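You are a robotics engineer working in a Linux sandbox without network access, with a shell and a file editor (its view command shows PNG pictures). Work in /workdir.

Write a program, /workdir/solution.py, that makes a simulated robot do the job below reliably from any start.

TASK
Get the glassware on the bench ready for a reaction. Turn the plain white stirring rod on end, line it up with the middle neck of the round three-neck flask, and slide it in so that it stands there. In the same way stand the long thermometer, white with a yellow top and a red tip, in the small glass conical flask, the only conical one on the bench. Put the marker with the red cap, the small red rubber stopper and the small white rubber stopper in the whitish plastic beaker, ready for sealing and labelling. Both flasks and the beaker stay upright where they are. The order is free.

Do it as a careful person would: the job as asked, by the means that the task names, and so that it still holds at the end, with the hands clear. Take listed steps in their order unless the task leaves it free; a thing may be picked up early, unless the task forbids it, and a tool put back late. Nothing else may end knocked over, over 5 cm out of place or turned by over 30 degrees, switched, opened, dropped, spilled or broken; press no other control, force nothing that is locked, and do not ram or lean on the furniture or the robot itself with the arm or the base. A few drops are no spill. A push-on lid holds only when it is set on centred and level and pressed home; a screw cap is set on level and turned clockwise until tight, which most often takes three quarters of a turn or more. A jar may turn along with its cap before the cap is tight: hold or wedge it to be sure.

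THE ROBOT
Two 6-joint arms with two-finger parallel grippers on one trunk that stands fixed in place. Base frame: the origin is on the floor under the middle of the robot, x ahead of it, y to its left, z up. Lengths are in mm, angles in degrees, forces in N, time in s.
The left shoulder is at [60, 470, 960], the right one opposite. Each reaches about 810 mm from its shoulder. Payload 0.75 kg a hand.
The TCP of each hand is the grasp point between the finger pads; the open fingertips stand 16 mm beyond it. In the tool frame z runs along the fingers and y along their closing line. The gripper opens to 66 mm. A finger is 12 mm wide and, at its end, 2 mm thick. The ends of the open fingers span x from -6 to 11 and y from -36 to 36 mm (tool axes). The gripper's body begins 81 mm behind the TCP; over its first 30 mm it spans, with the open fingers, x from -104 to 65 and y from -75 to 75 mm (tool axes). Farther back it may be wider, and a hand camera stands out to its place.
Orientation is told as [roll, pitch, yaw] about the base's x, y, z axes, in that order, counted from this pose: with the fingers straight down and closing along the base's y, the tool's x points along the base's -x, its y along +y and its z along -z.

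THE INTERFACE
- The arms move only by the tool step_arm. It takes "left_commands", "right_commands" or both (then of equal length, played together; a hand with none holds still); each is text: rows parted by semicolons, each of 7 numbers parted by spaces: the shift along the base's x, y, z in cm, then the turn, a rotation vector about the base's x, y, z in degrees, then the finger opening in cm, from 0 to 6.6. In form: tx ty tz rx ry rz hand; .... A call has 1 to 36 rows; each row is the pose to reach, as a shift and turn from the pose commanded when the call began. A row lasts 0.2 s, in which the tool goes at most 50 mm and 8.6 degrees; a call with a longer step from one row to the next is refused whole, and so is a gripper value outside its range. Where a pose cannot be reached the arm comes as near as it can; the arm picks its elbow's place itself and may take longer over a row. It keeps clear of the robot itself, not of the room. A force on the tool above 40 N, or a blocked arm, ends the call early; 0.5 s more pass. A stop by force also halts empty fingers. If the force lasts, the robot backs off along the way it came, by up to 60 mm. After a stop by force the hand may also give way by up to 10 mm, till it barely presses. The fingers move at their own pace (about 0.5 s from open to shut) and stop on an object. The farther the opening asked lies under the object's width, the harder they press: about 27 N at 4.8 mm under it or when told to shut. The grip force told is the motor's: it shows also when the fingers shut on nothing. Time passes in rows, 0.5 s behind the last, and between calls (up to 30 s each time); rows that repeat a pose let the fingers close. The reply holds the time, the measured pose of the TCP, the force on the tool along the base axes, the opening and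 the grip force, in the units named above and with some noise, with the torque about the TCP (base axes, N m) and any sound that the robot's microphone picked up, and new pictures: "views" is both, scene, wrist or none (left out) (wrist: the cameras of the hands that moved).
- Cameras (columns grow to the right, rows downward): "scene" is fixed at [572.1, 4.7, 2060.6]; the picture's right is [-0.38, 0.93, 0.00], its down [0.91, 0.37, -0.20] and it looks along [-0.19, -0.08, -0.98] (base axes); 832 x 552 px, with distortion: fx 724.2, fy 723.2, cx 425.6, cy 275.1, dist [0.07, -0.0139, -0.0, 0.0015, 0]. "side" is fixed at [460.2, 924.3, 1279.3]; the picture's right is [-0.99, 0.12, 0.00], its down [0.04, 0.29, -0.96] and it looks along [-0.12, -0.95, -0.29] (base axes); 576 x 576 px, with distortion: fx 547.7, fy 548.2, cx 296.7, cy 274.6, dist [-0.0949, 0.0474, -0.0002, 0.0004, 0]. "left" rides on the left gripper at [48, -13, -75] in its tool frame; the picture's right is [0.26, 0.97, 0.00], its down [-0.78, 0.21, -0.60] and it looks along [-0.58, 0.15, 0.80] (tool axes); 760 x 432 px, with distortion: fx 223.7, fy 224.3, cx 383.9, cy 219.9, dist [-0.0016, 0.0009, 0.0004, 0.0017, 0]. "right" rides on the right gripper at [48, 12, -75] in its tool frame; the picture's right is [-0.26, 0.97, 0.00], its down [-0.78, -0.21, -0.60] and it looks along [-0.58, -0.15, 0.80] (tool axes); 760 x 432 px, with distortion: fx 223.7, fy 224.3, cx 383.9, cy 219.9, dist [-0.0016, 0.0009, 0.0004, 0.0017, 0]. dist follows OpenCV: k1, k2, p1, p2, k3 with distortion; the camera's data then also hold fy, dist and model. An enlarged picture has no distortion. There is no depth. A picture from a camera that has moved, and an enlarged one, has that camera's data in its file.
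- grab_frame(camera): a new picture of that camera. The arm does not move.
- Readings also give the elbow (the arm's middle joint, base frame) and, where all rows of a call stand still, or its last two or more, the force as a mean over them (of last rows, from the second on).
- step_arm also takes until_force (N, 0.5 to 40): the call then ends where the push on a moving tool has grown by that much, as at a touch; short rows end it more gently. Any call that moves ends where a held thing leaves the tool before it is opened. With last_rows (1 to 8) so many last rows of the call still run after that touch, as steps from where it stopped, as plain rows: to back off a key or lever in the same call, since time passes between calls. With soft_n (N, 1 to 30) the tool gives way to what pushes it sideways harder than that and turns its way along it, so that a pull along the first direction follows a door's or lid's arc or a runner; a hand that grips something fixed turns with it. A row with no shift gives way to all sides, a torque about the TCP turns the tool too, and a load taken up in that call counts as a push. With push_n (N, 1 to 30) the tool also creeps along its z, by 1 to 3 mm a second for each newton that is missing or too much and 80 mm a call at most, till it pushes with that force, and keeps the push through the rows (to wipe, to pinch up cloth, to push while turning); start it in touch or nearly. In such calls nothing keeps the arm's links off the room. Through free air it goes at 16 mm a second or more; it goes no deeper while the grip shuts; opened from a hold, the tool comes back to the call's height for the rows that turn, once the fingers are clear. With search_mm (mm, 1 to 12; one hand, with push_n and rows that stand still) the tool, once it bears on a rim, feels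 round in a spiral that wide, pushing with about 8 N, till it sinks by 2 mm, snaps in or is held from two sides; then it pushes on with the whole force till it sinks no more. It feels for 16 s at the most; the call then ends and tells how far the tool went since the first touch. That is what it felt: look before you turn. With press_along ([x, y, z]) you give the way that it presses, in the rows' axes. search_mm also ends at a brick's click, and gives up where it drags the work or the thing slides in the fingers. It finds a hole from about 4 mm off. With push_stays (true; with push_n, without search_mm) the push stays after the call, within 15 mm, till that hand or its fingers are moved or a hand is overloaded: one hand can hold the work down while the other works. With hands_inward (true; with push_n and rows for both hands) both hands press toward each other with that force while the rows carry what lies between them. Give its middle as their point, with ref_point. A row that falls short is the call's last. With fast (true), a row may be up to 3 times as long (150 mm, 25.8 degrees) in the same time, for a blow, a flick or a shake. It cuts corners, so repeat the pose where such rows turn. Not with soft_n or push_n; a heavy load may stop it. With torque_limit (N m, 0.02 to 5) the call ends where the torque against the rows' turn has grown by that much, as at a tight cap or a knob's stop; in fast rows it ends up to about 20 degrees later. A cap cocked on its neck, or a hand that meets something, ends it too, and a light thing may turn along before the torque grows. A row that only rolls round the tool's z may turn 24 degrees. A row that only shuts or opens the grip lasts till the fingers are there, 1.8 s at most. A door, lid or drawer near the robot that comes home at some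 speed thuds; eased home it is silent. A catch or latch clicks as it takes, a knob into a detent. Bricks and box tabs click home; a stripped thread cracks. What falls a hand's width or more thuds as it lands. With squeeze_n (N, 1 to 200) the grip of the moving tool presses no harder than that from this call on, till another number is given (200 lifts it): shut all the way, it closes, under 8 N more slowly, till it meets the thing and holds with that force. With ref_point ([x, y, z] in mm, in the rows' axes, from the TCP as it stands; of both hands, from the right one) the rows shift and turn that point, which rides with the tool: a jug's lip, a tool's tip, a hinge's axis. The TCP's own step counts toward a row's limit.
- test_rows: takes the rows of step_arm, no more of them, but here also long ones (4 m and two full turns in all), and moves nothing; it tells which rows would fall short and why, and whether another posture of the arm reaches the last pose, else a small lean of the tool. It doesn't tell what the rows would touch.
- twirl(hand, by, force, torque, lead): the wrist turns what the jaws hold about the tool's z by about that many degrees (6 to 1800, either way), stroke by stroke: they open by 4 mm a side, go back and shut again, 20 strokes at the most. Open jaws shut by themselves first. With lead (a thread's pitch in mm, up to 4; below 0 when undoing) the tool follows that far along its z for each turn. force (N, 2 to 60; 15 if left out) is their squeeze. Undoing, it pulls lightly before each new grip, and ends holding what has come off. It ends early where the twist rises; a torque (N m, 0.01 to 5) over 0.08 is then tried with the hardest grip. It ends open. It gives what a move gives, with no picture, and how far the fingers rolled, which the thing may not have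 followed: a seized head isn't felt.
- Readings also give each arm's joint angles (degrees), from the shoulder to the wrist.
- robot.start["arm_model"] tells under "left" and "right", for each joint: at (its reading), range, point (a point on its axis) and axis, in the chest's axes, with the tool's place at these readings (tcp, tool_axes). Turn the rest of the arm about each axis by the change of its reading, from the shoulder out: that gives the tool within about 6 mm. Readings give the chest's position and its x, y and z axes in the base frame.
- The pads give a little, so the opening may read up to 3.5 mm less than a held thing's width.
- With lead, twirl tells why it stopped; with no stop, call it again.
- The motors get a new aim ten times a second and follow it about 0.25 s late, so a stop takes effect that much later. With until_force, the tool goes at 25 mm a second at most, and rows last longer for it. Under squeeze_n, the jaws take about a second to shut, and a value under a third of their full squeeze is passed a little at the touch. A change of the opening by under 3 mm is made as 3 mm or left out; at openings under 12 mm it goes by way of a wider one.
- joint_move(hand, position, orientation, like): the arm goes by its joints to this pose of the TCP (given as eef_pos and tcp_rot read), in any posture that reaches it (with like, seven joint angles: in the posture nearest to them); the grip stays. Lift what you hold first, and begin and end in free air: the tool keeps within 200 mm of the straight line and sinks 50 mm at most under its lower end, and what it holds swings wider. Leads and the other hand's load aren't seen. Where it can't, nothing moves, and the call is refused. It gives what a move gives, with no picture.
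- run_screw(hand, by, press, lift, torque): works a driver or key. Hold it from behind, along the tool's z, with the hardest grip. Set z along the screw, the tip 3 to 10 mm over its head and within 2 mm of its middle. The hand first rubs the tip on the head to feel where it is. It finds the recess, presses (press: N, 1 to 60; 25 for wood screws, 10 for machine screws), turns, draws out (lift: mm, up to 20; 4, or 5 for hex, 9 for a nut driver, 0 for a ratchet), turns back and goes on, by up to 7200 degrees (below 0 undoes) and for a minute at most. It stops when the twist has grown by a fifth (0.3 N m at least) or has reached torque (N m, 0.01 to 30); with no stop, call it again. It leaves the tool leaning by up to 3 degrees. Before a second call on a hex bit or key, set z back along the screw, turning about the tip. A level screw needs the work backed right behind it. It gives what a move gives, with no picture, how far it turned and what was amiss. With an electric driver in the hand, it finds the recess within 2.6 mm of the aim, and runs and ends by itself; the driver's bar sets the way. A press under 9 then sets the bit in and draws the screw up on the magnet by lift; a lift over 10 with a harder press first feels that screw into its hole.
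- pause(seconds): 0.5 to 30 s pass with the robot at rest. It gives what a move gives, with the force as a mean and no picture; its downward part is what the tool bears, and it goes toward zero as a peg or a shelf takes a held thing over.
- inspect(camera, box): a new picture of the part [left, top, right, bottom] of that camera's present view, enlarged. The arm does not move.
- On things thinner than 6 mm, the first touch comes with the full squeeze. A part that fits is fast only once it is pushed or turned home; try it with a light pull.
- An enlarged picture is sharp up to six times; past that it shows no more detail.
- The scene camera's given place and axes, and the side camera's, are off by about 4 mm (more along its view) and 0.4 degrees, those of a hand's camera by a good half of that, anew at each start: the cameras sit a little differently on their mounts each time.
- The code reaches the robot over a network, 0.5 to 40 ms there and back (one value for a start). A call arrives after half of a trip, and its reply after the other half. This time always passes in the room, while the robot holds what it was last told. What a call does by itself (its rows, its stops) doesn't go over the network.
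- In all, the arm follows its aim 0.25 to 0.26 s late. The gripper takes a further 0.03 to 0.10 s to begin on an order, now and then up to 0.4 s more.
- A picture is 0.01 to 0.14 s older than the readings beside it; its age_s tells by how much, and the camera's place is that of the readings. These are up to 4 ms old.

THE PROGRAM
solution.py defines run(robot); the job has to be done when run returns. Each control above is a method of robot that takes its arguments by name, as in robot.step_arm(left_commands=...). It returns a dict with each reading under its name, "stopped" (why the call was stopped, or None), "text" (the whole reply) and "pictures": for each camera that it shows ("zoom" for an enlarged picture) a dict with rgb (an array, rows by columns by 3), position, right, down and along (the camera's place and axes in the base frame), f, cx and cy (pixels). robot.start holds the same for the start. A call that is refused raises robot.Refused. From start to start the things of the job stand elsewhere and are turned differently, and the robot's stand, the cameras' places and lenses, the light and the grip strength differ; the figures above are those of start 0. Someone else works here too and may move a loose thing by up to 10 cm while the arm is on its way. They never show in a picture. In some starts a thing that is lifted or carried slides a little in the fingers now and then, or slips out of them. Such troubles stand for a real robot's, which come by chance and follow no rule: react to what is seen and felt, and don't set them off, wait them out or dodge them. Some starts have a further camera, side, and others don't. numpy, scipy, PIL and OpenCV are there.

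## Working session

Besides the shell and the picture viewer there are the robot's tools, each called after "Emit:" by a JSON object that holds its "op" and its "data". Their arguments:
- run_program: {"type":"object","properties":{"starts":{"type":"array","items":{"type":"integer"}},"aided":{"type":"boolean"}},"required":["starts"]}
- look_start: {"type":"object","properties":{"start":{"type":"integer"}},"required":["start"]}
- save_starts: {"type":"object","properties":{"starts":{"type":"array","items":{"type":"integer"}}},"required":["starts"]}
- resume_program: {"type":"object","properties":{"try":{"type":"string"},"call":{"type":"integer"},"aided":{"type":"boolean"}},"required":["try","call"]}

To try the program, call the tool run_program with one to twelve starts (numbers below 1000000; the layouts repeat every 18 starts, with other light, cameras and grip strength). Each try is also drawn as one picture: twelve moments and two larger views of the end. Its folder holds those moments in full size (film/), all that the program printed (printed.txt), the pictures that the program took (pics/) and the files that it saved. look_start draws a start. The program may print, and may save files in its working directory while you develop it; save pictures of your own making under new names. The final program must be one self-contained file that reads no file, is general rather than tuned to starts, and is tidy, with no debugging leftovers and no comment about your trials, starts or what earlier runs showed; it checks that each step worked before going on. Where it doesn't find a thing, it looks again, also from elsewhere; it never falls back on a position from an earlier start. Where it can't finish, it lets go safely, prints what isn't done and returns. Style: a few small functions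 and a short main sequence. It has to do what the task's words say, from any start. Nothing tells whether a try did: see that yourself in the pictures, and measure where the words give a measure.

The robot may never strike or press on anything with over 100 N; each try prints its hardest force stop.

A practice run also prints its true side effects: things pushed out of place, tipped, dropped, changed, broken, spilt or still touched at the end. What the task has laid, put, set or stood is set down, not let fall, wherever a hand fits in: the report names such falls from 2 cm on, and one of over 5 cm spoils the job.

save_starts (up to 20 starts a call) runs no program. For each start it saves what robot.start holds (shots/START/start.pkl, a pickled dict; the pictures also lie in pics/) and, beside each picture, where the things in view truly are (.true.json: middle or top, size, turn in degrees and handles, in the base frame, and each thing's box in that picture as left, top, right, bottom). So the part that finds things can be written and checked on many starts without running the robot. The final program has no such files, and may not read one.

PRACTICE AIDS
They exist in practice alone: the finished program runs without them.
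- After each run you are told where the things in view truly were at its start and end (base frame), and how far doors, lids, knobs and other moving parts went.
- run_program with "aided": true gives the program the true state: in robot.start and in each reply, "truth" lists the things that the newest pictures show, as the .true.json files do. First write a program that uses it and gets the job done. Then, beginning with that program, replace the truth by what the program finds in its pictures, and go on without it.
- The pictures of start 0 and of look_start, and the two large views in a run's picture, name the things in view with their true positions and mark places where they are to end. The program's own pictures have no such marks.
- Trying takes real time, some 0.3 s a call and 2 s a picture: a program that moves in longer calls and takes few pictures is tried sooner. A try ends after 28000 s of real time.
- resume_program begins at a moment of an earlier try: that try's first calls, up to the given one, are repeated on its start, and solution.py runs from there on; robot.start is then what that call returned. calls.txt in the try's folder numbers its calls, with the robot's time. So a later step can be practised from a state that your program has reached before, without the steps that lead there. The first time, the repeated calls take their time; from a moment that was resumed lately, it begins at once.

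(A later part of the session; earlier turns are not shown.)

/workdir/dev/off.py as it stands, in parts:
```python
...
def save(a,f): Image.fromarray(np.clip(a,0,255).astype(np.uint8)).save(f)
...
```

Emit:
{"op": "run_program", "data": {"starts": [306,307,308,309,310,311,312,313,314,315]}}

```text
start 306: the program ran to its end; ended at 681 s after 267 calls; force stops 0; side effects: none; picture: runs/010_start306/film.png
truly, at the start (base frame, mm): red septum middle [357.0, 132.0, 887.0], turned 32.0 degrees; plastic beaker middle [453.0, -1.0, 927.0], turned 54.0 degrees; white septum middle [337.0, 34.0, 887.0], turned 69.0 degrees; red marker middle [360.0, -158.0, 887.0], turned -175.0 degrees; white stirring rod middle [541.0, 314.0, 884.0], turned 164.0 degrees; clean three-neck flask middle [570.0, 140.0, 943.0], turned -90.0 degrees; lab thermometer middle [441.0, -351.0, 885.0], turned -51.0 degrees; conical flask middle [518.0, -122.0, 942.0], turned -86.0 degrees; bench cleaner bottle trigger middle [640.0, 551.0, 1060.0], turned to -0.0 degrees (shut 0.0, open 20.0); bench cleaner bottle middle [640.0, 520.0, 992.0], turned -90.0 degrees; gas ballast knob middle [535.0, -800.0, 1054.0], turned to 0.0 degrees (shut 0.0, open 180.0); sponge middle [650.0, -470.0, 896.0]; watch glass middle [650.0, 400.0, 885.0], turned -90.0 degrees
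truly, at the end (base frame, mm): red septum middle [451.0, 12.0, 892.0], turned 35.0 degrees; plastic beaker middle [453.0, -2.0, 927.0], turned 54.0 degrees; white septum middle [467.0, 5.0, 896.0], turned -60.0 degrees; red marker middle [438.0, -1.0, 943.0], turned 113.0 degrees; white stirring rod middle [570.0, 135.0, 987.0], turned 176.0 degrees; clean three-neck flask middle [570.0, 140.0, 943.0], turned -90.0 degrees; lab thermometer middle [509.0, -124.0, 1033.0], turned -166.0 degrees; conical flask middle [518.0, -122.0, 942.0], turned -86.0 degrees; gas ballast knob middle [535.0, -800.0, 1054.0], turned to 0.0 degrees (shut 0.0, open 180.0)
truly, parts that move: bench cleaner bottle trigger turns from 0 (shut) to 20 (open) degrees: -0 at the start, -0 to -0 on the way, -0 at the end; gas ballast knob turns from 0 (shut) to 180 (open) degrees: 0 at the start, 0 to 0 on the way, 0 at the end; centrifuge speed knob turns from 0 (shut) to 270 (open) degrees: 0 at the start, 0 to 0 on the way, 0 at the end; centrifuge power button slides from 0 (shut) to 2 (open) mm: -0 at the start, -0 to -0 on the way, -0 at the end; tool drawer slides from 0 (shut) to 360 (open) mm: 0 at the start, 0 to 0 on the way, 0 at the end; sample drawer slides from 0 (shut) to 360 (open) mm: 0 at the start, 0 to 0 on the way, 0 at the end; vacuum pump switch turns from -8 (shut) to 8 (open) degrees: 8 at the start, 8 to 8 on the way, 8 at the end; bench clamp wing nut turns from 0 (shut) to 720 (open) degrees: -0 at the start, -0 to -0 on the way, -0 at the end
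Trouble: the stirring rod is no longer where it was.

start 307: the program ran to its end; ended at 687 s after 285 calls; force stops 0; side effects: none; picture: runs/010_start307/film.png
truly, at the start (base frame, mm): red septum middle [362.0, 147.0, 887.0], turned -135.0 degrees; plastic beaker middle [312.0, -55.0, 927.0], turned 23.0 degrees; white septum middle [235.0, 116.0, 887.0], turned -144.0 degrees; red marker middle [267.0, -164.0, 887.0], turned -80.0 degrees; white stirring rod middle [472.0, 375.0, 884.0], turned -179.0 degrees; clean three-neck flask middle [470.0, 190.0, 943.0], turned -90.0 degrees; lab thermometer middle [351.0, -211.0, 885.0], turned 0.0 degrees; conical flask middle [449.0, -81.0, 942.0], turned 71.0 degrees; gas ballast knob middle [435.0, -750.0, 1054.0], turned to 0.0 degrees (shut 0.0, open 180.0); sponge middle [550.0, -420.0, 896.0]; cork ring middle [470.0, 100.0, 891.0], turned -90.0 degrees; straight condenser middle [546.0, 168.0, 892.0], turned 180.0 degrees; vacuum pump middle [565.0, -774.0, 997.0], turned -90.0 degrees; sample drawer middle [406.0, -440.0, 734.0], slid to 0.0 (shut 0.0, open 360.0)
truly, at the end (base frame, mm): red septum middle [298.0, -54.0, 892.0], turned -111.0 degrees; plastic beaker middle [313.0, -55.0, 927.0], turned 24.0 degrees; white septum middle [319.0, -43.0, 896.0], turned 149.0 degrees; red marker middle [294.0, -63.0, 962.0], turned -66.0 degrees; white stirring rod middle [470.0, 191.0, 986.0], turned -145.0 degrees; clean three-neck flask middle [470.0, 190.0, 943.0], turned -90.0 degrees; lab thermometer middle [449.0, -93.0, 1032.0], turned -85.0 degrees; conical flask middle [449.0, -81.0, 942.0], turned 71.0 degrees; gas ballast knob middle [435.0, -750.0, 1054.0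], turned to 0.0 degrees (shut 0.0, open 180.0); braided steel hose middle [291.0, -909.0, 1011.0]; bench cleaner bottle middle [540.0, 570.0, 992.0], turned -90.0 degrees; vacuum pump switch middle [565.0, -704.0, 1010.0], turned to 8.0 degrees (shut -8.0, open 8.0)
truly, parts that move: gas ballast knob turns from 0 (shut) to 180 (open) degrees: 0 at the start, 0 to 0 on the way, 0 at the end; sample drawer slides from 0 (shut) to 360 (open) mm: 0 at the start, 0 to 0 on the way, 0 at the end; bench cleaner bottle trigger turns from 0 (shut) to 20 (open) degrees: -0 at the start, -0 to -0 on the way, -0 at the end; centrifuge speed knob turns from 0 (shut) to 270 (open) degrees: 0 at the start, 0 to 0 on the way, 0 at the end; centrifuge power button slides from 0 (shut) to 2 (open) mm: -0 at the start, -0 to -0 on the way, -0 at the end; vacuum pump switch turns from -8 (shut) to 8 (open) degrees: 8 at the start, 8 to 8 on the way, 8 at the end; tool drawer slides from 0 (shut) to 360 (open) mm: 0 at the start, 0 to 0 on the way, 0 at the end; bench clamp jaw slides from -5 (shut) to 9 (open) mm: 0 at the start, 0 to 0 on the way, 0 at the end

start 308: the program ran to its end; ended at 648 s after 248 calls; force stops 0; side effects: none; picture: runs/010_start308/film.png
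truly, at the start (base frame, mm): red septum middle [239.0, 81.0, 887.0], turned 115.0 degrees; plastic beaker middle [286.0, 3.0, 927.0], turned -60.0 degrees; white septum middle [362.0, 57.0, 887.0], turned 57.0 degrees; red marker middle [341.0, -167.0, 887.0], turned -94.0 degrees; white stirring rod middle [347.0, 190.0, 884.0], turned 167.0 degrees; clean three-neck flask middle [470.0, 90.0, 943.0], turned -90.0 degrees; lab thermometer middle [344.0, -383.0, 885.0], turned 92.0 degrees; conical flask middle [330.0, -101.0, 942.0], turned -83.0 degrees; bench cleaner bottle trigger middle [540.0, 501.0, 1060.0], turned to -0.0 degrees (shut 0.0, open 20.0); bench cleaner bottle middle [540.0, 470.0, 992.0], turned -90.0 degrees; cork ring middle [470.0, 0.0, 891.0], turned -90.0 degrees; lab beaker middle [560.0, -180.0, 927.0], turned -90.0 degrees; watch glass middle [550.0, 350.0, 885.0], turned -90.0 degrees; lab beaker middle [570.0, -280.0, 918.0], turned -50.0 degrees; lab balance tare button middle [621.0, 640.0, 941.0], slid to -0.0 (shut 0.0, open 2.0); straight condenser middle [546.0, 68.0, 892.0], turned 180.0 degrees
truly, at the end (base frame, mm): red septum middle [282.0, -3.0, 892.0], turned 133.0 degrees; plastic beaker middle [286.0, 3.0, 927.0], turned -61.0 degrees; white septum middle [288.0, 16.0, 894.0], turned 69.0 degrees; red marker middle [268.0, 3.0, 943.0], turned 126.0 degrees; white stirring rod middle [465.0, 92.0, 987.0], turned 18.0 degrees; clean three-neck flask middle [470.0, 90.0, 943.0], turned -90.0 degrees; lab thermometer middle [324.0, -108.0, 1033.0], turned -134.0 degrees; conical flask middle [330.0, -101.0, 942.0], turned -83.0 degrees; gas ballast knob middle [435.0, -850.0, 1054.0], turned to 0.0 degrees (shut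 0.0, open 180.0); bench cleaner bottle middle [540.0, 470.0, 992.0], turned -90.0 degrees; sponge middle [550.0, -520.0, 896.0]
truly, parts that move: bench cleaner bottle trigger turns from 0 (shut) to 20 (open) degrees: -0 at the start, -0 to -0 on the way, -0 at the end; lab balance tare button slides from 0 (shut) to 2 (open) mm: -0 at the start, -0 to -0 on the way, -0 at the end; gas ballast knob turns from 0 (shut) to 180 (open) degrees: 0 at the start, 0 to 0 on the way, 0 at the end; centrifuge speed knob turns from 0 (shut) to 270 (open) degrees: 0 at the start, 0 to 0 on the way, 0 at the end; centrifuge power button slides from 0 (shut) to 2 (open) mm: -0 at the start, -0 to -0 on the way, -0 at the end; sample drawer slides from 0 (shut) to 360 (open) mm: 0 at the start, 0 to 0 on the way, 0 at the end; tool drawer slides from 0 (shut) to 360 (open) mm: 0 at the start, 0 to 0 on the way, 0 at the end; vacuum pump switch turns from -8 (shut) to 8 (open) degrees: 8 at the start, 8 to 8 on the way, 8 at the end

start 309: the program ran to its end; ended at 671 s after 251 calls; force stops 0; side effects: none; picture: runs/010_start309/film.png
truly, at the start (base frame, mm): red septum middle [339.0, 206.0, 887.0], turned -51.0 degrees; plastic beaker middle [269.0, 143.0, 927.0], turned -73.0 degrees; white septum middle [355.0, 103.0, 887.0], turned 111.0 degrees; red marker middle [278.0, -103.0, 887.0], turned 110.0 degrees; white stirring rod middle [364.0, 285.0, 884.0], turned -82.0 degrees; clean three-neck flask middle [470.0, 190.0, 943.0], turned -90.0 degrees; lab thermometer middle [362.0, -301.0, 885.0], turned 1.0 degrees; conical flask middle [459.0, -40.0, 942.0], turned -80.0 degrees; gas ballast knob middle [435.0, -750.0, 1054.0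], turned to 0.0 degrees (shut 0.0, open 180.0); sponge middle [550.0, -420.0, 896.0]; cork ring middle [470.0, 100.0, 891.0], turned -90.0 degrees; vacuum pump switch middle [565.0, -704.0, 1010.0], turned to 8.0 degrees (shut -8.0, open 8.0); straight condenser middle [546.0, 168.0, 892.0], turned 180.0 degrees; vacuum pump middle [565.0, -774.0, 997.0], turned -90.0 degrees; sample drawer middle [406.0, -440.0, 734.0], slid to 0.0 (shut 0.0, open 360.0); test tube middle [643.0, 168.0, 959.0], turned 107.0 degrees
truly, at the end (base frame, mm): red septum middle [275.0, 154.0, 892.0], turned -33.0 degrees; plastic beaker middle [269.0, 143.0, 927.0], turned -73.0 degrees; white septum middle [274.0, 135.0, 892.0], turned -160.0 degrees; red marker middle [254.0, 141.0, 943.0], turned -39.0 degrees; white stirring rod middle [472.0, 189.0, 987.0], turned 130.0 degrees; clean three-neck flask middle [470.0, 190.0, 943.0], turned -90.0 degrees; lab thermometer middle [473.0, -43.0, 1028.0], turned -8.0 degrees; conical flask middle [459.0, -40.0, 942.0], turned -80.0 degrees; gas ballast knob middle [435.0, -750.0, 1054.0], turned to 0.0 degrees (shut 0.0, open 180.0); bench cleaner bottle trigger middle [540.0, 601.0, 1060.0], turned to -0.0 degrees (shut 0.0, open 20.0); braided steel hose middle [291.0, -909.0, 1011.0]; bench cleaner bottle middle [540.0, 570.0, 992.0], turned -90.0 degrees; vacuum pump switch middle [565.0, -704.0, 1010.0], turned to 8.0 degrees (shut -8.0, open 8.0)
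truly, parts that move: gas ballast knob turns from 0 (shut) to 180 (open) degrees: 0 at the start, 0 to 0 on the way, 0 at the end; vacuum pump switch turns from -8 (shut) to 8 (open) degrees: 8 at the start, 8 to 8 on the way, 8 at the end; sample drawer slides from 0 (shut) to 360 (open) mm: 0 at the start, 0 to 0 on the way, 0 at the end; bench cleaner bottle trigger turns from 0 (shut) to 20 (open) degrees: -0 at the start, -0 to -0 on the way, -0 at the end; centrifuge speed knob turns from 0 (shut) to 270 (open) degrees: 0 at the start, 0 to 0 on the way, 0 at the end; centrifuge power button slides from 0 (shut) to 2 (open) mm: -0 at the start, -0 to -0 on the way, -0 at the end; tool drawer slides from 0 (shut) to 360 (open) mm: 0 at the start, 0 to 0 on the way, 0 at the end; cleaning drawer slides from 0 (shut) to 360 (open) mm: 0 at the start, 0 to 0 on the way, 0 at the end
Trouble: the stirring rod is no longer where it was.

start 310: the program ran to its end; ended at 677 s after 278 calls; force stops 0; side effects: none; picture: runs/010_start310/film.png
truly, at the start (base frame, mm): red septum middle [446.0, 107.0, 887.0], turned -108.0 degrees; plastic beaker middle [344.0, -25.0, 927.0], turned -89.0 degrees; white septum middle [430.0, -2.0, 887.0], turned -81.0 degrees; red marker middle [336.0, -190.0, 887.0], turned 10.0 degrees; white stirring rod middle [491.0, 193.0, 884.0], turned -179.0 degrees; clean three-neck flask middle [570.0, 140.0, 943.0], turned -90.0 degrees; lab thermometer middle [463.0, -315.0, 885.0], turned -89.0 degrees; conical flask middle [518.0, -59.0, 942.0], turned 37.0 degrees; bench cleaner bottle trigger middle [640.0, 551.0, 1060.0], turned to -0.0 degrees (shut 0.0, open 20.0); bench cleaner bottle middle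 [640.0, 520.0, 992.0], turned -90.0 degrees; gas ballast knob middle [535.0, -800.0, 1054.0], turned to 0.0 degrees (shut 0.0, open 180.0); sponge middle [650.0, -470.0, 896.0]; watch glass middle [650.0, 400.0, 885.0], turned -90.0 degrees
truly, at the end (base frame, mm): red septum middle [336.0, -19.0, 892.0], turned -152.0 degrees; plastic beaker middle [344.0, -25.0, 927.0], turned -89.0 degrees; white septum middle [357.0, -20.0, 892.0], turned -161.0 degrees; red marker middle [339.0, -35.0, 943.0], turned 127.0 degrees; white stirring rod middle [568.0, 138.0, 986.0], turned 28.0 degrees; clean three-neck flask middle [570.0, 140.0, 943.0], turned -90.0 degrees; lab thermometer middle [507.0, -60.0, 1032.0], turned 178.0 degrees; conical flask middle [518.0, -59.0, 942.0], turned 37.0 degrees; gas ballast knob middle [535.0, -800.0, 1054.0], turned to 0.0 degrees (shut 0.0, open 180.0)
truly, parts that move: bench cleaner bottle trigger turns from 0 (shut) to 20 (open) degrees: -0 at the start, -0 to -0 on the way, -0 at the end; gas ballast knob turns from 0 (shut) to 180 (open) degrees: 0 at the start, 0 to 0 on the way, 0 at the end; centrifuge speed knob turns from 0 (shut) to 270 (open) degrees: 0 at the start, 0 to 0 on the way, 0 at the end; cleaning drawer slides from 0 (shut) to 360 (open) mm: 0 at the start, 0 to 0 on the way, 0 at the end; centrifuge power button slides from 0 (shut) to 2 (open) mm: -0 at the start, -0 to -0 on the way, -0 at the end; tool drawer slides from 0 (shut) to 360 (open) mm: 0 at the start, 0 to 0 on the way, 0 at the end; sample drawer slides from 0 (shut) to 360 (open) mm: 0 at the start, 0 to 0 on the way, 0 at the end; vacuum pump switch turns from -8 (shut) to 8 (open) degrees: 8 at the start, 8 to 8 on the way, 8 at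 the end
Trouble: the marker is no longer where it was.

start 311: the program ran to its end; ended at 659 s after 287 calls; force stops 0; side effects: none; picture: runs/010_start311/film.png
truly, at the start (base frame, mm): red septum middle [333.0, 53.0, 887.0], turned 61.0 degrees; plastic beaker middle [401.0, 40.0, 927.0], turned -178.0 degrees; white septum middle [352.0, 138.0, 887.0], turned 98.0 degrees; red marker middle [367.0, -35.0, 887.0], turned 83.0 degrees; white stirring rod middle [404.0, 286.0, 884.0], turned -165.0 degrees; clean three-neck flask middle [520.0, 190.0, 943.0], turned -90.0 degrees; lab thermometer middle [389.0, -228.0, 885.0], turned 101.0 degrees; conical flask middle [481.0, -185.0, 942.0], turned 156.0 degrees; bench cleaner bottle trigger middle [590.0, 601.0, 1060.0], turned to -0.0 degrees (shut 0.0, open 20.0); gas ballast knob middle [485.0, -750.0, 1054.0], turned to 0.0 degrees (shut 0.0, open 180.0); bench cleaner bottle middle [590.0, 570.0, 992.0], turned -90.0 degrees; sponge middle [600.0, -420.0, 896.0]; watch glass middle [600.0, 450.0, 885.0], turned -90.0 degrees; vacuum pump switch middle [615.0, -704.0, 1010.0], turned to 8.0 degrees (shut -8.0, open 8.0); petri dish middle [610.0, 330.0, 887.0], turned -90.0 degrees
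truly, at the end (base frame, mm): red septum middle [410.0, 33.0, 892.0], turned 83.0 degrees; plastic beaker middle [403.0, 41.0, 927.0], turned -173.0 degrees; white septum middle [403.0, 53.0, 892.0], turned 54.0 degrees; red marker middle [388.0, 42.0, 943.0], turned -107.0 degrees; white stirring rod middle [521.0, 191.0, 987.0], turned 24.0 degrees; clean three-neck flask middle [520.0, 190.0, 943.0], turned -90.0 degrees; lab thermometer middle [470.0, -186.0, 1033.0], turned -174.0 degrees; conical flask middle [481.0, -185.0, 942.0], turned 156.0 degrees; gas ballast knob middle [485.0, -750.0, 1054.0], turned to 0.0 degrees (shut 0.0, open 180.0); braided steel hose middle [341.0, -909.0, 1011.0]; bench cleaner bottle middle [590.0, 570.0, 992.0], turned -90.0 degrees
truly, parts that move: bench cleaner bottle trigger turns from 0 (shut) to 20 (open) degrees: -0 at the start, -0 to -0 on the way, -0 at the end; gas ballast knob turns from 0 (shut) to 180 (open) degrees: 0 at the start, 0 to 0 on the way, 0 at the end; vacuum pump switch turns from -8 (shut) to 8 (open) degrees: 8 at the start, 8 to 8 on the way, 8 at the end; centrifuge speed knob turns from 0 (shut) to 270 (open) degrees: 0 at the start, 0 to 0 on the way, 0 at the end; centrifuge power button slides from 0 (shut) to 2 (open) mm: -0 at the start, -0 to -0 on the way, -0 at the end; sample drawer slides from 0 (shut) to 360 (open) mm: 0 at the start, 0 to 0 on the way, 0 at the end; tool drawer slides from 0 (shut) to 360 (open) mm: 0 at the start, 0 to 0 on the way, 0 at the end; cleaning drawer slides from 0 (shut) to 360 (open) mm: 0 at the start, 0 to 0 on the way, 0 at the end

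start 312: the program ran to its end; ended at 681 s after 272 calls; force stops 0; side effects: none; picture: runs/010_start312/film.png
truly, at the start (base frame, mm): red septum middle [476.0, -10.0, 887.0], turned 156.0 degrees; plastic beaker middle [405.0, 108.0, 927.0], turned -157.0 degrees; white septum middle [362.0, 206.0, 887.0], turned 81.0 degrees; red marker middle [392.0, -59.0, 887.0], turned -168.0 degrees; white stirring rod middle [420.0, 375.0, 884.0], turned 175.0 degrees; clean three-neck flask middle [570.0, 190.0, 943.0], turned -90.0 degrees; lab thermometer middle [430.0, -288.0, 885.0], turned 145.0 degrees; conical flask middle [492.0, -127.0, 942.0], turned -31.0 degrees; gas ballast knob middle [535.0, -750.0, 1054.0], turned to 0.0 degrees (shut 0.0, open 180.0); cork ring middle [570.0, 100.0, 891.0], turned -90.0 degrees; sponge middle [650.0, -420.0, 896.0]
truly, at the end (base frame, mm): red septum middle [404.0, 116.0, 892.0], turned 120.0 degrees; plastic beaker middle [405.0, 108.0, 927.0], turned -157.0 degrees; white septum middle [409.0, 94.0, 891.0], turned 0.0 degrees; red marker middle [386.0, 107.0, 943.0], turned -26.0 degrees; white stirring rod middle [565.0, 190.0, 987.0], turned -149.0 degrees; clean three-neck flask middle [570.0, 190.0, 943.0], turned -90.0 degrees; lab thermometer middle [482.0, -133.0, 1033.0], turned -144.0 degrees; conical flask middle [492.0, -127.0, 942.0], turned -31.0 degrees; gas ballast knob middle [535.0, -750.0, 1054.0], turned to 0.0 degrees (shut 0.0, open 180.0); braided steel hose middle [391.0, -909.0, 1011.0]
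truly, parts that move: gas ballast knob turns from 0 (shut) to 180 (open) degrees: 0 at the start, 0 to 0 on the way, 0 at the end; bench cleaner bottle trigger turns from 0 (shut) to 20 (open) degrees: -0 at the start, -0 to -0 on the way, -0 at the end; centrifuge speed knob turns from 0 (shut) to 270 (open) degrees: 0 at the start, 0 to 0 on the way, 0 at the end; tool drawer slides from 0 (shut) to 360 (open) mm: 0 at the start, 0 to 0 on the way, 0 at the end; sample drawer slides from 0 (shut) to 360 (open) mm: 0 at the start, 0 to 0 on the way, 0 at the end; vacuum pump switch turns from -8 (shut) to 8 (open) degrees: 8 at the start, 8 to 8 on the way, 8 at the end; centrifuge power button slides from 0 (shut) to 2 (open) mm: -0 at the start, -0 to -0 on the way, -0 at the end

start 313: the program ran to its end; ended at 649 s after 277 calls; force stops 0; side effects: none; picture: runs/010_start313/film.png
truly, at the start (base frame, mm): red septum middle [350.0, 103.0, 887.0], turned 46.0 degrees; plastic beaker middle [456.0, 17.0, 927.0], turned -25.0 degrees; white septum middle [479.0, 146.0, 887.0], turned -150.0 degrees; red marker middle [372.0, -6.0, 887.0], turned -13.0 degrees; white stirring rod middle [496.0, 270.0, 884.0], turned 97.0 degrees; clean three-neck flask middle [570.0, 190.0, 943.0], turned -90.0 degrees; lab thermometer middle [424.0, -312.0, 885.0], turned -74.0 degrees; conical flask middle [540.0, -143.0, 942.0], turned 92.0 degrees; gas ballast knob middle [535.0, -750.0, 1054.0], turned to 0.0 degrees (shut 0.0, open 180.0); cork ring middle [570.0, 100.0, 891.0], turned -90.0 degrees; sponge middle [650.0, -420.0, 896.0]
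truly, at the end (base frame, mm): red septum middle [446.0, 20.0, 892.0], turned 23.0 degrees; plastic beaker middle [456.0, 16.0, 927.0], turned -25.0 degrees; white septum middle [469.0, 18.0, 892.0], turned -168.0 degrees; red marker middle [460.0, 22.0, 940.0], turned 124.0 degrees; white stirring rod middle [571.0, 190.0, 986.0], turned -142.0 degrees; clean three-neck flask middle [570.0, 190.0, 943.0], turned -90.0 degrees; lab thermometer middle [530.0, -144.0, 1033.0], turned -170.0 degrees; conical flask middle [540.0, -143.0, 942.0], turned 92.0 degrees; gas ballast knob middle [535.0, -750.0, 1054.0], turned to 0.0 degrees (shut 0.0, open 180.0); braided steel hose middle [391.0, -909.0, 1011.0]
truly, parts that move: gas ballast knob turns from 0 (shut) to 180 (open) degrees: 0 at the start, 0 to 0 on the way, 0 at the end; centrifuge speed knob turns from 0 (shut) to 270 (open) degrees: 0 at the start, 0 to 0 on the way, 0 at the end; tool drawer slides from 0 (shut) to 360 (open) mm: 0 at the start, 0 to 0 on the way, 0 at the end; sample drawer slides from 0 (shut) to 360 (open) mm: 0 at the start, 0 to 0 on the way, 0 at the end; vacuum pump switch turns from -8 (shut) to 8 (open) degrees: 8 at the start, 8 to 8 on the way, 8 at the end; bench cleaner bottle trigger turns from 0 (shut) to 20 (open) degrees: -0 at the start, -0 to -0 on the way, -0 at the end

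start 314: the program ran to its end; ended at 700 s after 270 calls; force stops 0; side effects: none; picture: runs/010_start314/film.png
truly, at the start (base frame, mm): red septum middle [446.0, 33.0, 887.0], turned -156.0 degrees; plastic beaker middle [418.0, -38.0, 927.0], turned -24.0 degrees; white septum middle [374.0, 90.0, 887.0], turned -124.0 degrees; red marker middle [435.0, -171.0, 887.0], turned -64.0 degrees; white stirring rod middle [560.0, 252.0, 884.0], turned -16.0 degrees; clean three-neck flask middle [570.0, 90.0, 943.0], turned -90.0 degrees; lab thermometer middle [453.0, -291.0, 885.0], turned -176.0 degrees; conical flask middle [554.0, -103.0, 942.0], turned 180.0 degrees; bench cleaner bottle trigger middle [640.0, 501.0, 1060.0], turned to -0.0 degrees (shut 0.0, open 20.0); bench cleaner bottle middle [640.0, 470.0, 992.0], turned -90.0 degrees; sponge middle [650.0, -520.0, 896.0]
truly, at the end (base frame, mm): red septum middle [416.0, -25.0, 892.0], turned -148.0 degrees; plastic beaker middle [418.0, -38.0, 927.0], turned -24.0 degrees; white septum middle [410.0, -49.0, 896.0], turned 91.0 degrees; red marker middle [402.0, -36.0, 943.0], turned 110.0 degrees; white stirring rod middle [573.0, 86.0, 987.0], turned 85.0 degrees; clean three-neck flask middle [570.0, 90.0, 943.0], turned -90.0 degrees; lab thermometer middle [550.0, -113.0, 1032.0], turned -106.0 degrees; conical flask middle [554.0, -103.0, 942.0], turned 180.0 degrees
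truly, parts that move: bench cleaner bottle trigger turns from 0 (shut) to 20 (open) degrees: -0 at the start, -0 to -0 on the way, -0 at the end; cleaning drawer slides from 0 (shut) to 360 (open) mm: 0 at the start, 0 to 0 on the way, 0 at the end; centrifuge speed knob turns from 0 (shut) to 270 (open) degrees: 0 at the start, 0 to 0 on the way, 0 at the end; centrifuge power button slides from 0 (shut) to 2 (open) mm: -0 at the start, -0 to -0 on the way, -0 at the end; tool drawer slides from 0 (shut) to 360 (open) mm: 0 at the start, 0 to 0 on the way, 0 at the end; sample drawer slides from 0 (shut) to 360 (open) mm: 0 at the start, 0 to 0 on the way, 0 at the end; gas ballast knob turns from 0 (shut) to 180 (open) degrees: 0 at the start, 0 to 0 on the way, 0 at the end; vacuum pump switch turns from -8 (shut) to 8 (open) degrees: 8 at the start, 8 to 8 on the way, 8 at the end

start 315: the program ran to its end; ended at 624 s after 259 calls; force stops 0; side effects: none; picture: runs/010_start315/film.png
truly, at the start (base frame, mm): red septum middle [366.0, 46.0, 887.0], turned 115.0 degrees; plastic beaker middle [370.0, -55.0, 927.0], turned -149.0 degrees; white septum middle [333.0, 255.0, 887.0], turned 133.0 degrees; red marker middle [458.0, -218.0, 887.0], turned -91.0 degrees; white stirring rod middle [472.0, 336.0, 884.0], turned -8.0 degrees; clean three-neck flask middle [570.0, 140.0, 943.0], turned -90.0 degrees; lab thermometer middle [456.0, -325.0, 885.0], turned -21.0 degrees; conical flask middle [489.0, -128.0, 942.0], turned -56.0 degrees; bench cleaner bottle trigger middle [640.0, 551.0, 1060.0], turned to -0.0 degrees (shut 0.0, open 20.0); bench cleaner bottle middle [640.0, 520.0, 992.0], turned -90.0 degrees; gas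 ballast knob middle [535.0, -800.0, 1054.0], turned to 0.0 degrees (shut 0.0, open 180.0); sponge middle [650.0, -470.0, 896.0]; watch glass middle [650.0, 400.0, 885.0], turned -90.0 degrees
truly, at the end (base frame, mm): red septum middle [372.0, -51.0, 891.0], turned 103.0 degrees; plastic beaker middle [370.0, -56.0, 927.0], turned -149.0 degrees; white septum middle [374.0, -67.0, 892.0], turned 41.0 degrees; red marker middle [355.0, -54.0, 943.0], turned 113.0 degrees; white stirring rod middle [570.0, 141.0, 986.0], turned 35.0 degrees; clean three-neck flask middle [570.0, 140.0, 943.0], turned -90.0 degrees; lab thermometer middle [479.0, -125.0, 1033.0], turned 156.0 degrees; conical flask middle [489.0, -128.0, 942.0], turned -56.0 degrees; gas ballast knob middle [535.0, -800.0, 1054.0], turned to 0.0 degrees (shut 0.0, open 180.0)
truly, parts that move: bench cleaner bottle trigger turns from 0 (shut) to 20 (open) degrees: -0 at the start, -0 to -0 on the way, -0 at the end; gas ballast knob turns from 0 (shut) to 180 (open) degrees: 0 at the start, 0 to 0 on the way, 0 at the end; centrifuge speed knob turns from 0 (shut) to 270 (open) degrees: 0 at the start, 0 to 0 on the way, 0 at the end; centrifuge power button slides from 0 (shut) to 2 (open) mm: -0 at the start, -0 to -0 on the way, -0 at the end; tool drawer slides from 0 (shut) to 360 (open) mm: 0 at the start, 0 to 0 on the way, 0 at the end; sample drawer slides from 0 (shut) to 360 (open) mm: 0 at the start, 0 to 0 on the way, 0 at the end; cleaning drawer slides from 0 (shut) to 360 (open) mm: 0 at the start, 0 to 0 on the way, 0 at the end; vacuum pump switch turns from -8 (shut) to 8 (open) degrees: 8 at the start, 8 to 8 on the way, 8 at the end
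```

```bash
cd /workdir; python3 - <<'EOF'
from PIL import Image, ImageDraw
import glob
W=Image.new('RGB',(5*330,2*330))
for i,s in enumerate(range(306,316)):
    im=Image.open(f'runs/010_start{s}/film.png'); im=im.crop((0,600,640,1000)).crop((140,20,500,380)).resize((330,330),Image.LANCZOS)
    f=sorted(glob.glob(f'runs/010_start{s}/film/*.png'))[-1]; im=Image.open(f); w,h=im.size
    im=im.crop((int(w*.22),int(h*.12),int(w*.22+h*.8),int(h*.92))).resize((330,330),Image.LANCZOS)
    ImageDraw.Draw(im).text((4,4),str(s),fill='yellow'); W.paste(im,(i%5*330,i//5*330))
W.save('v/a.png')
EOF
ls runs/010_start307/pics | tail -32 | tr '\n' ' '; grep -c "held thing left" runs/010_*/calls.txt
```

```text
276_zoom.json 276_zoom.png 277_zoom.json 277_zoom.png 278_zoom.json 278_zoom.png 279_zoom.json 279_zoom.png 280_zoom.json 280_zoom.png 281_zoom.json 281_zoom.png 282_zoom.json 282_zoom.png 283_zoom.json 283_zoom.png 284_zoom.json 284_zoom.png 285_zoom.json 285_zoom.png 287_right.json 287_right.png 302_left.json 302_left.png 303_zoom.json 303_zoom.png 304_zoom.json 304_zoom.png 306_zoom.json 306_zoom.png 318_zoom.json 318_zoom.png runs/010_start306/calls.txt:0
runs/010_start307/calls.txt:0
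runs/010_start308/calls.txt:0
runs/010_start309/calls.txt:0
runs/010_start310/calls.txt:0
runs/010_start311/calls.txt:0
runs/010_start312/calls.txt:0
runs/010_start313/calls.txt:0
runs/010_start314/calls.txt:0
runs/010_start315/calls.txt:0
```

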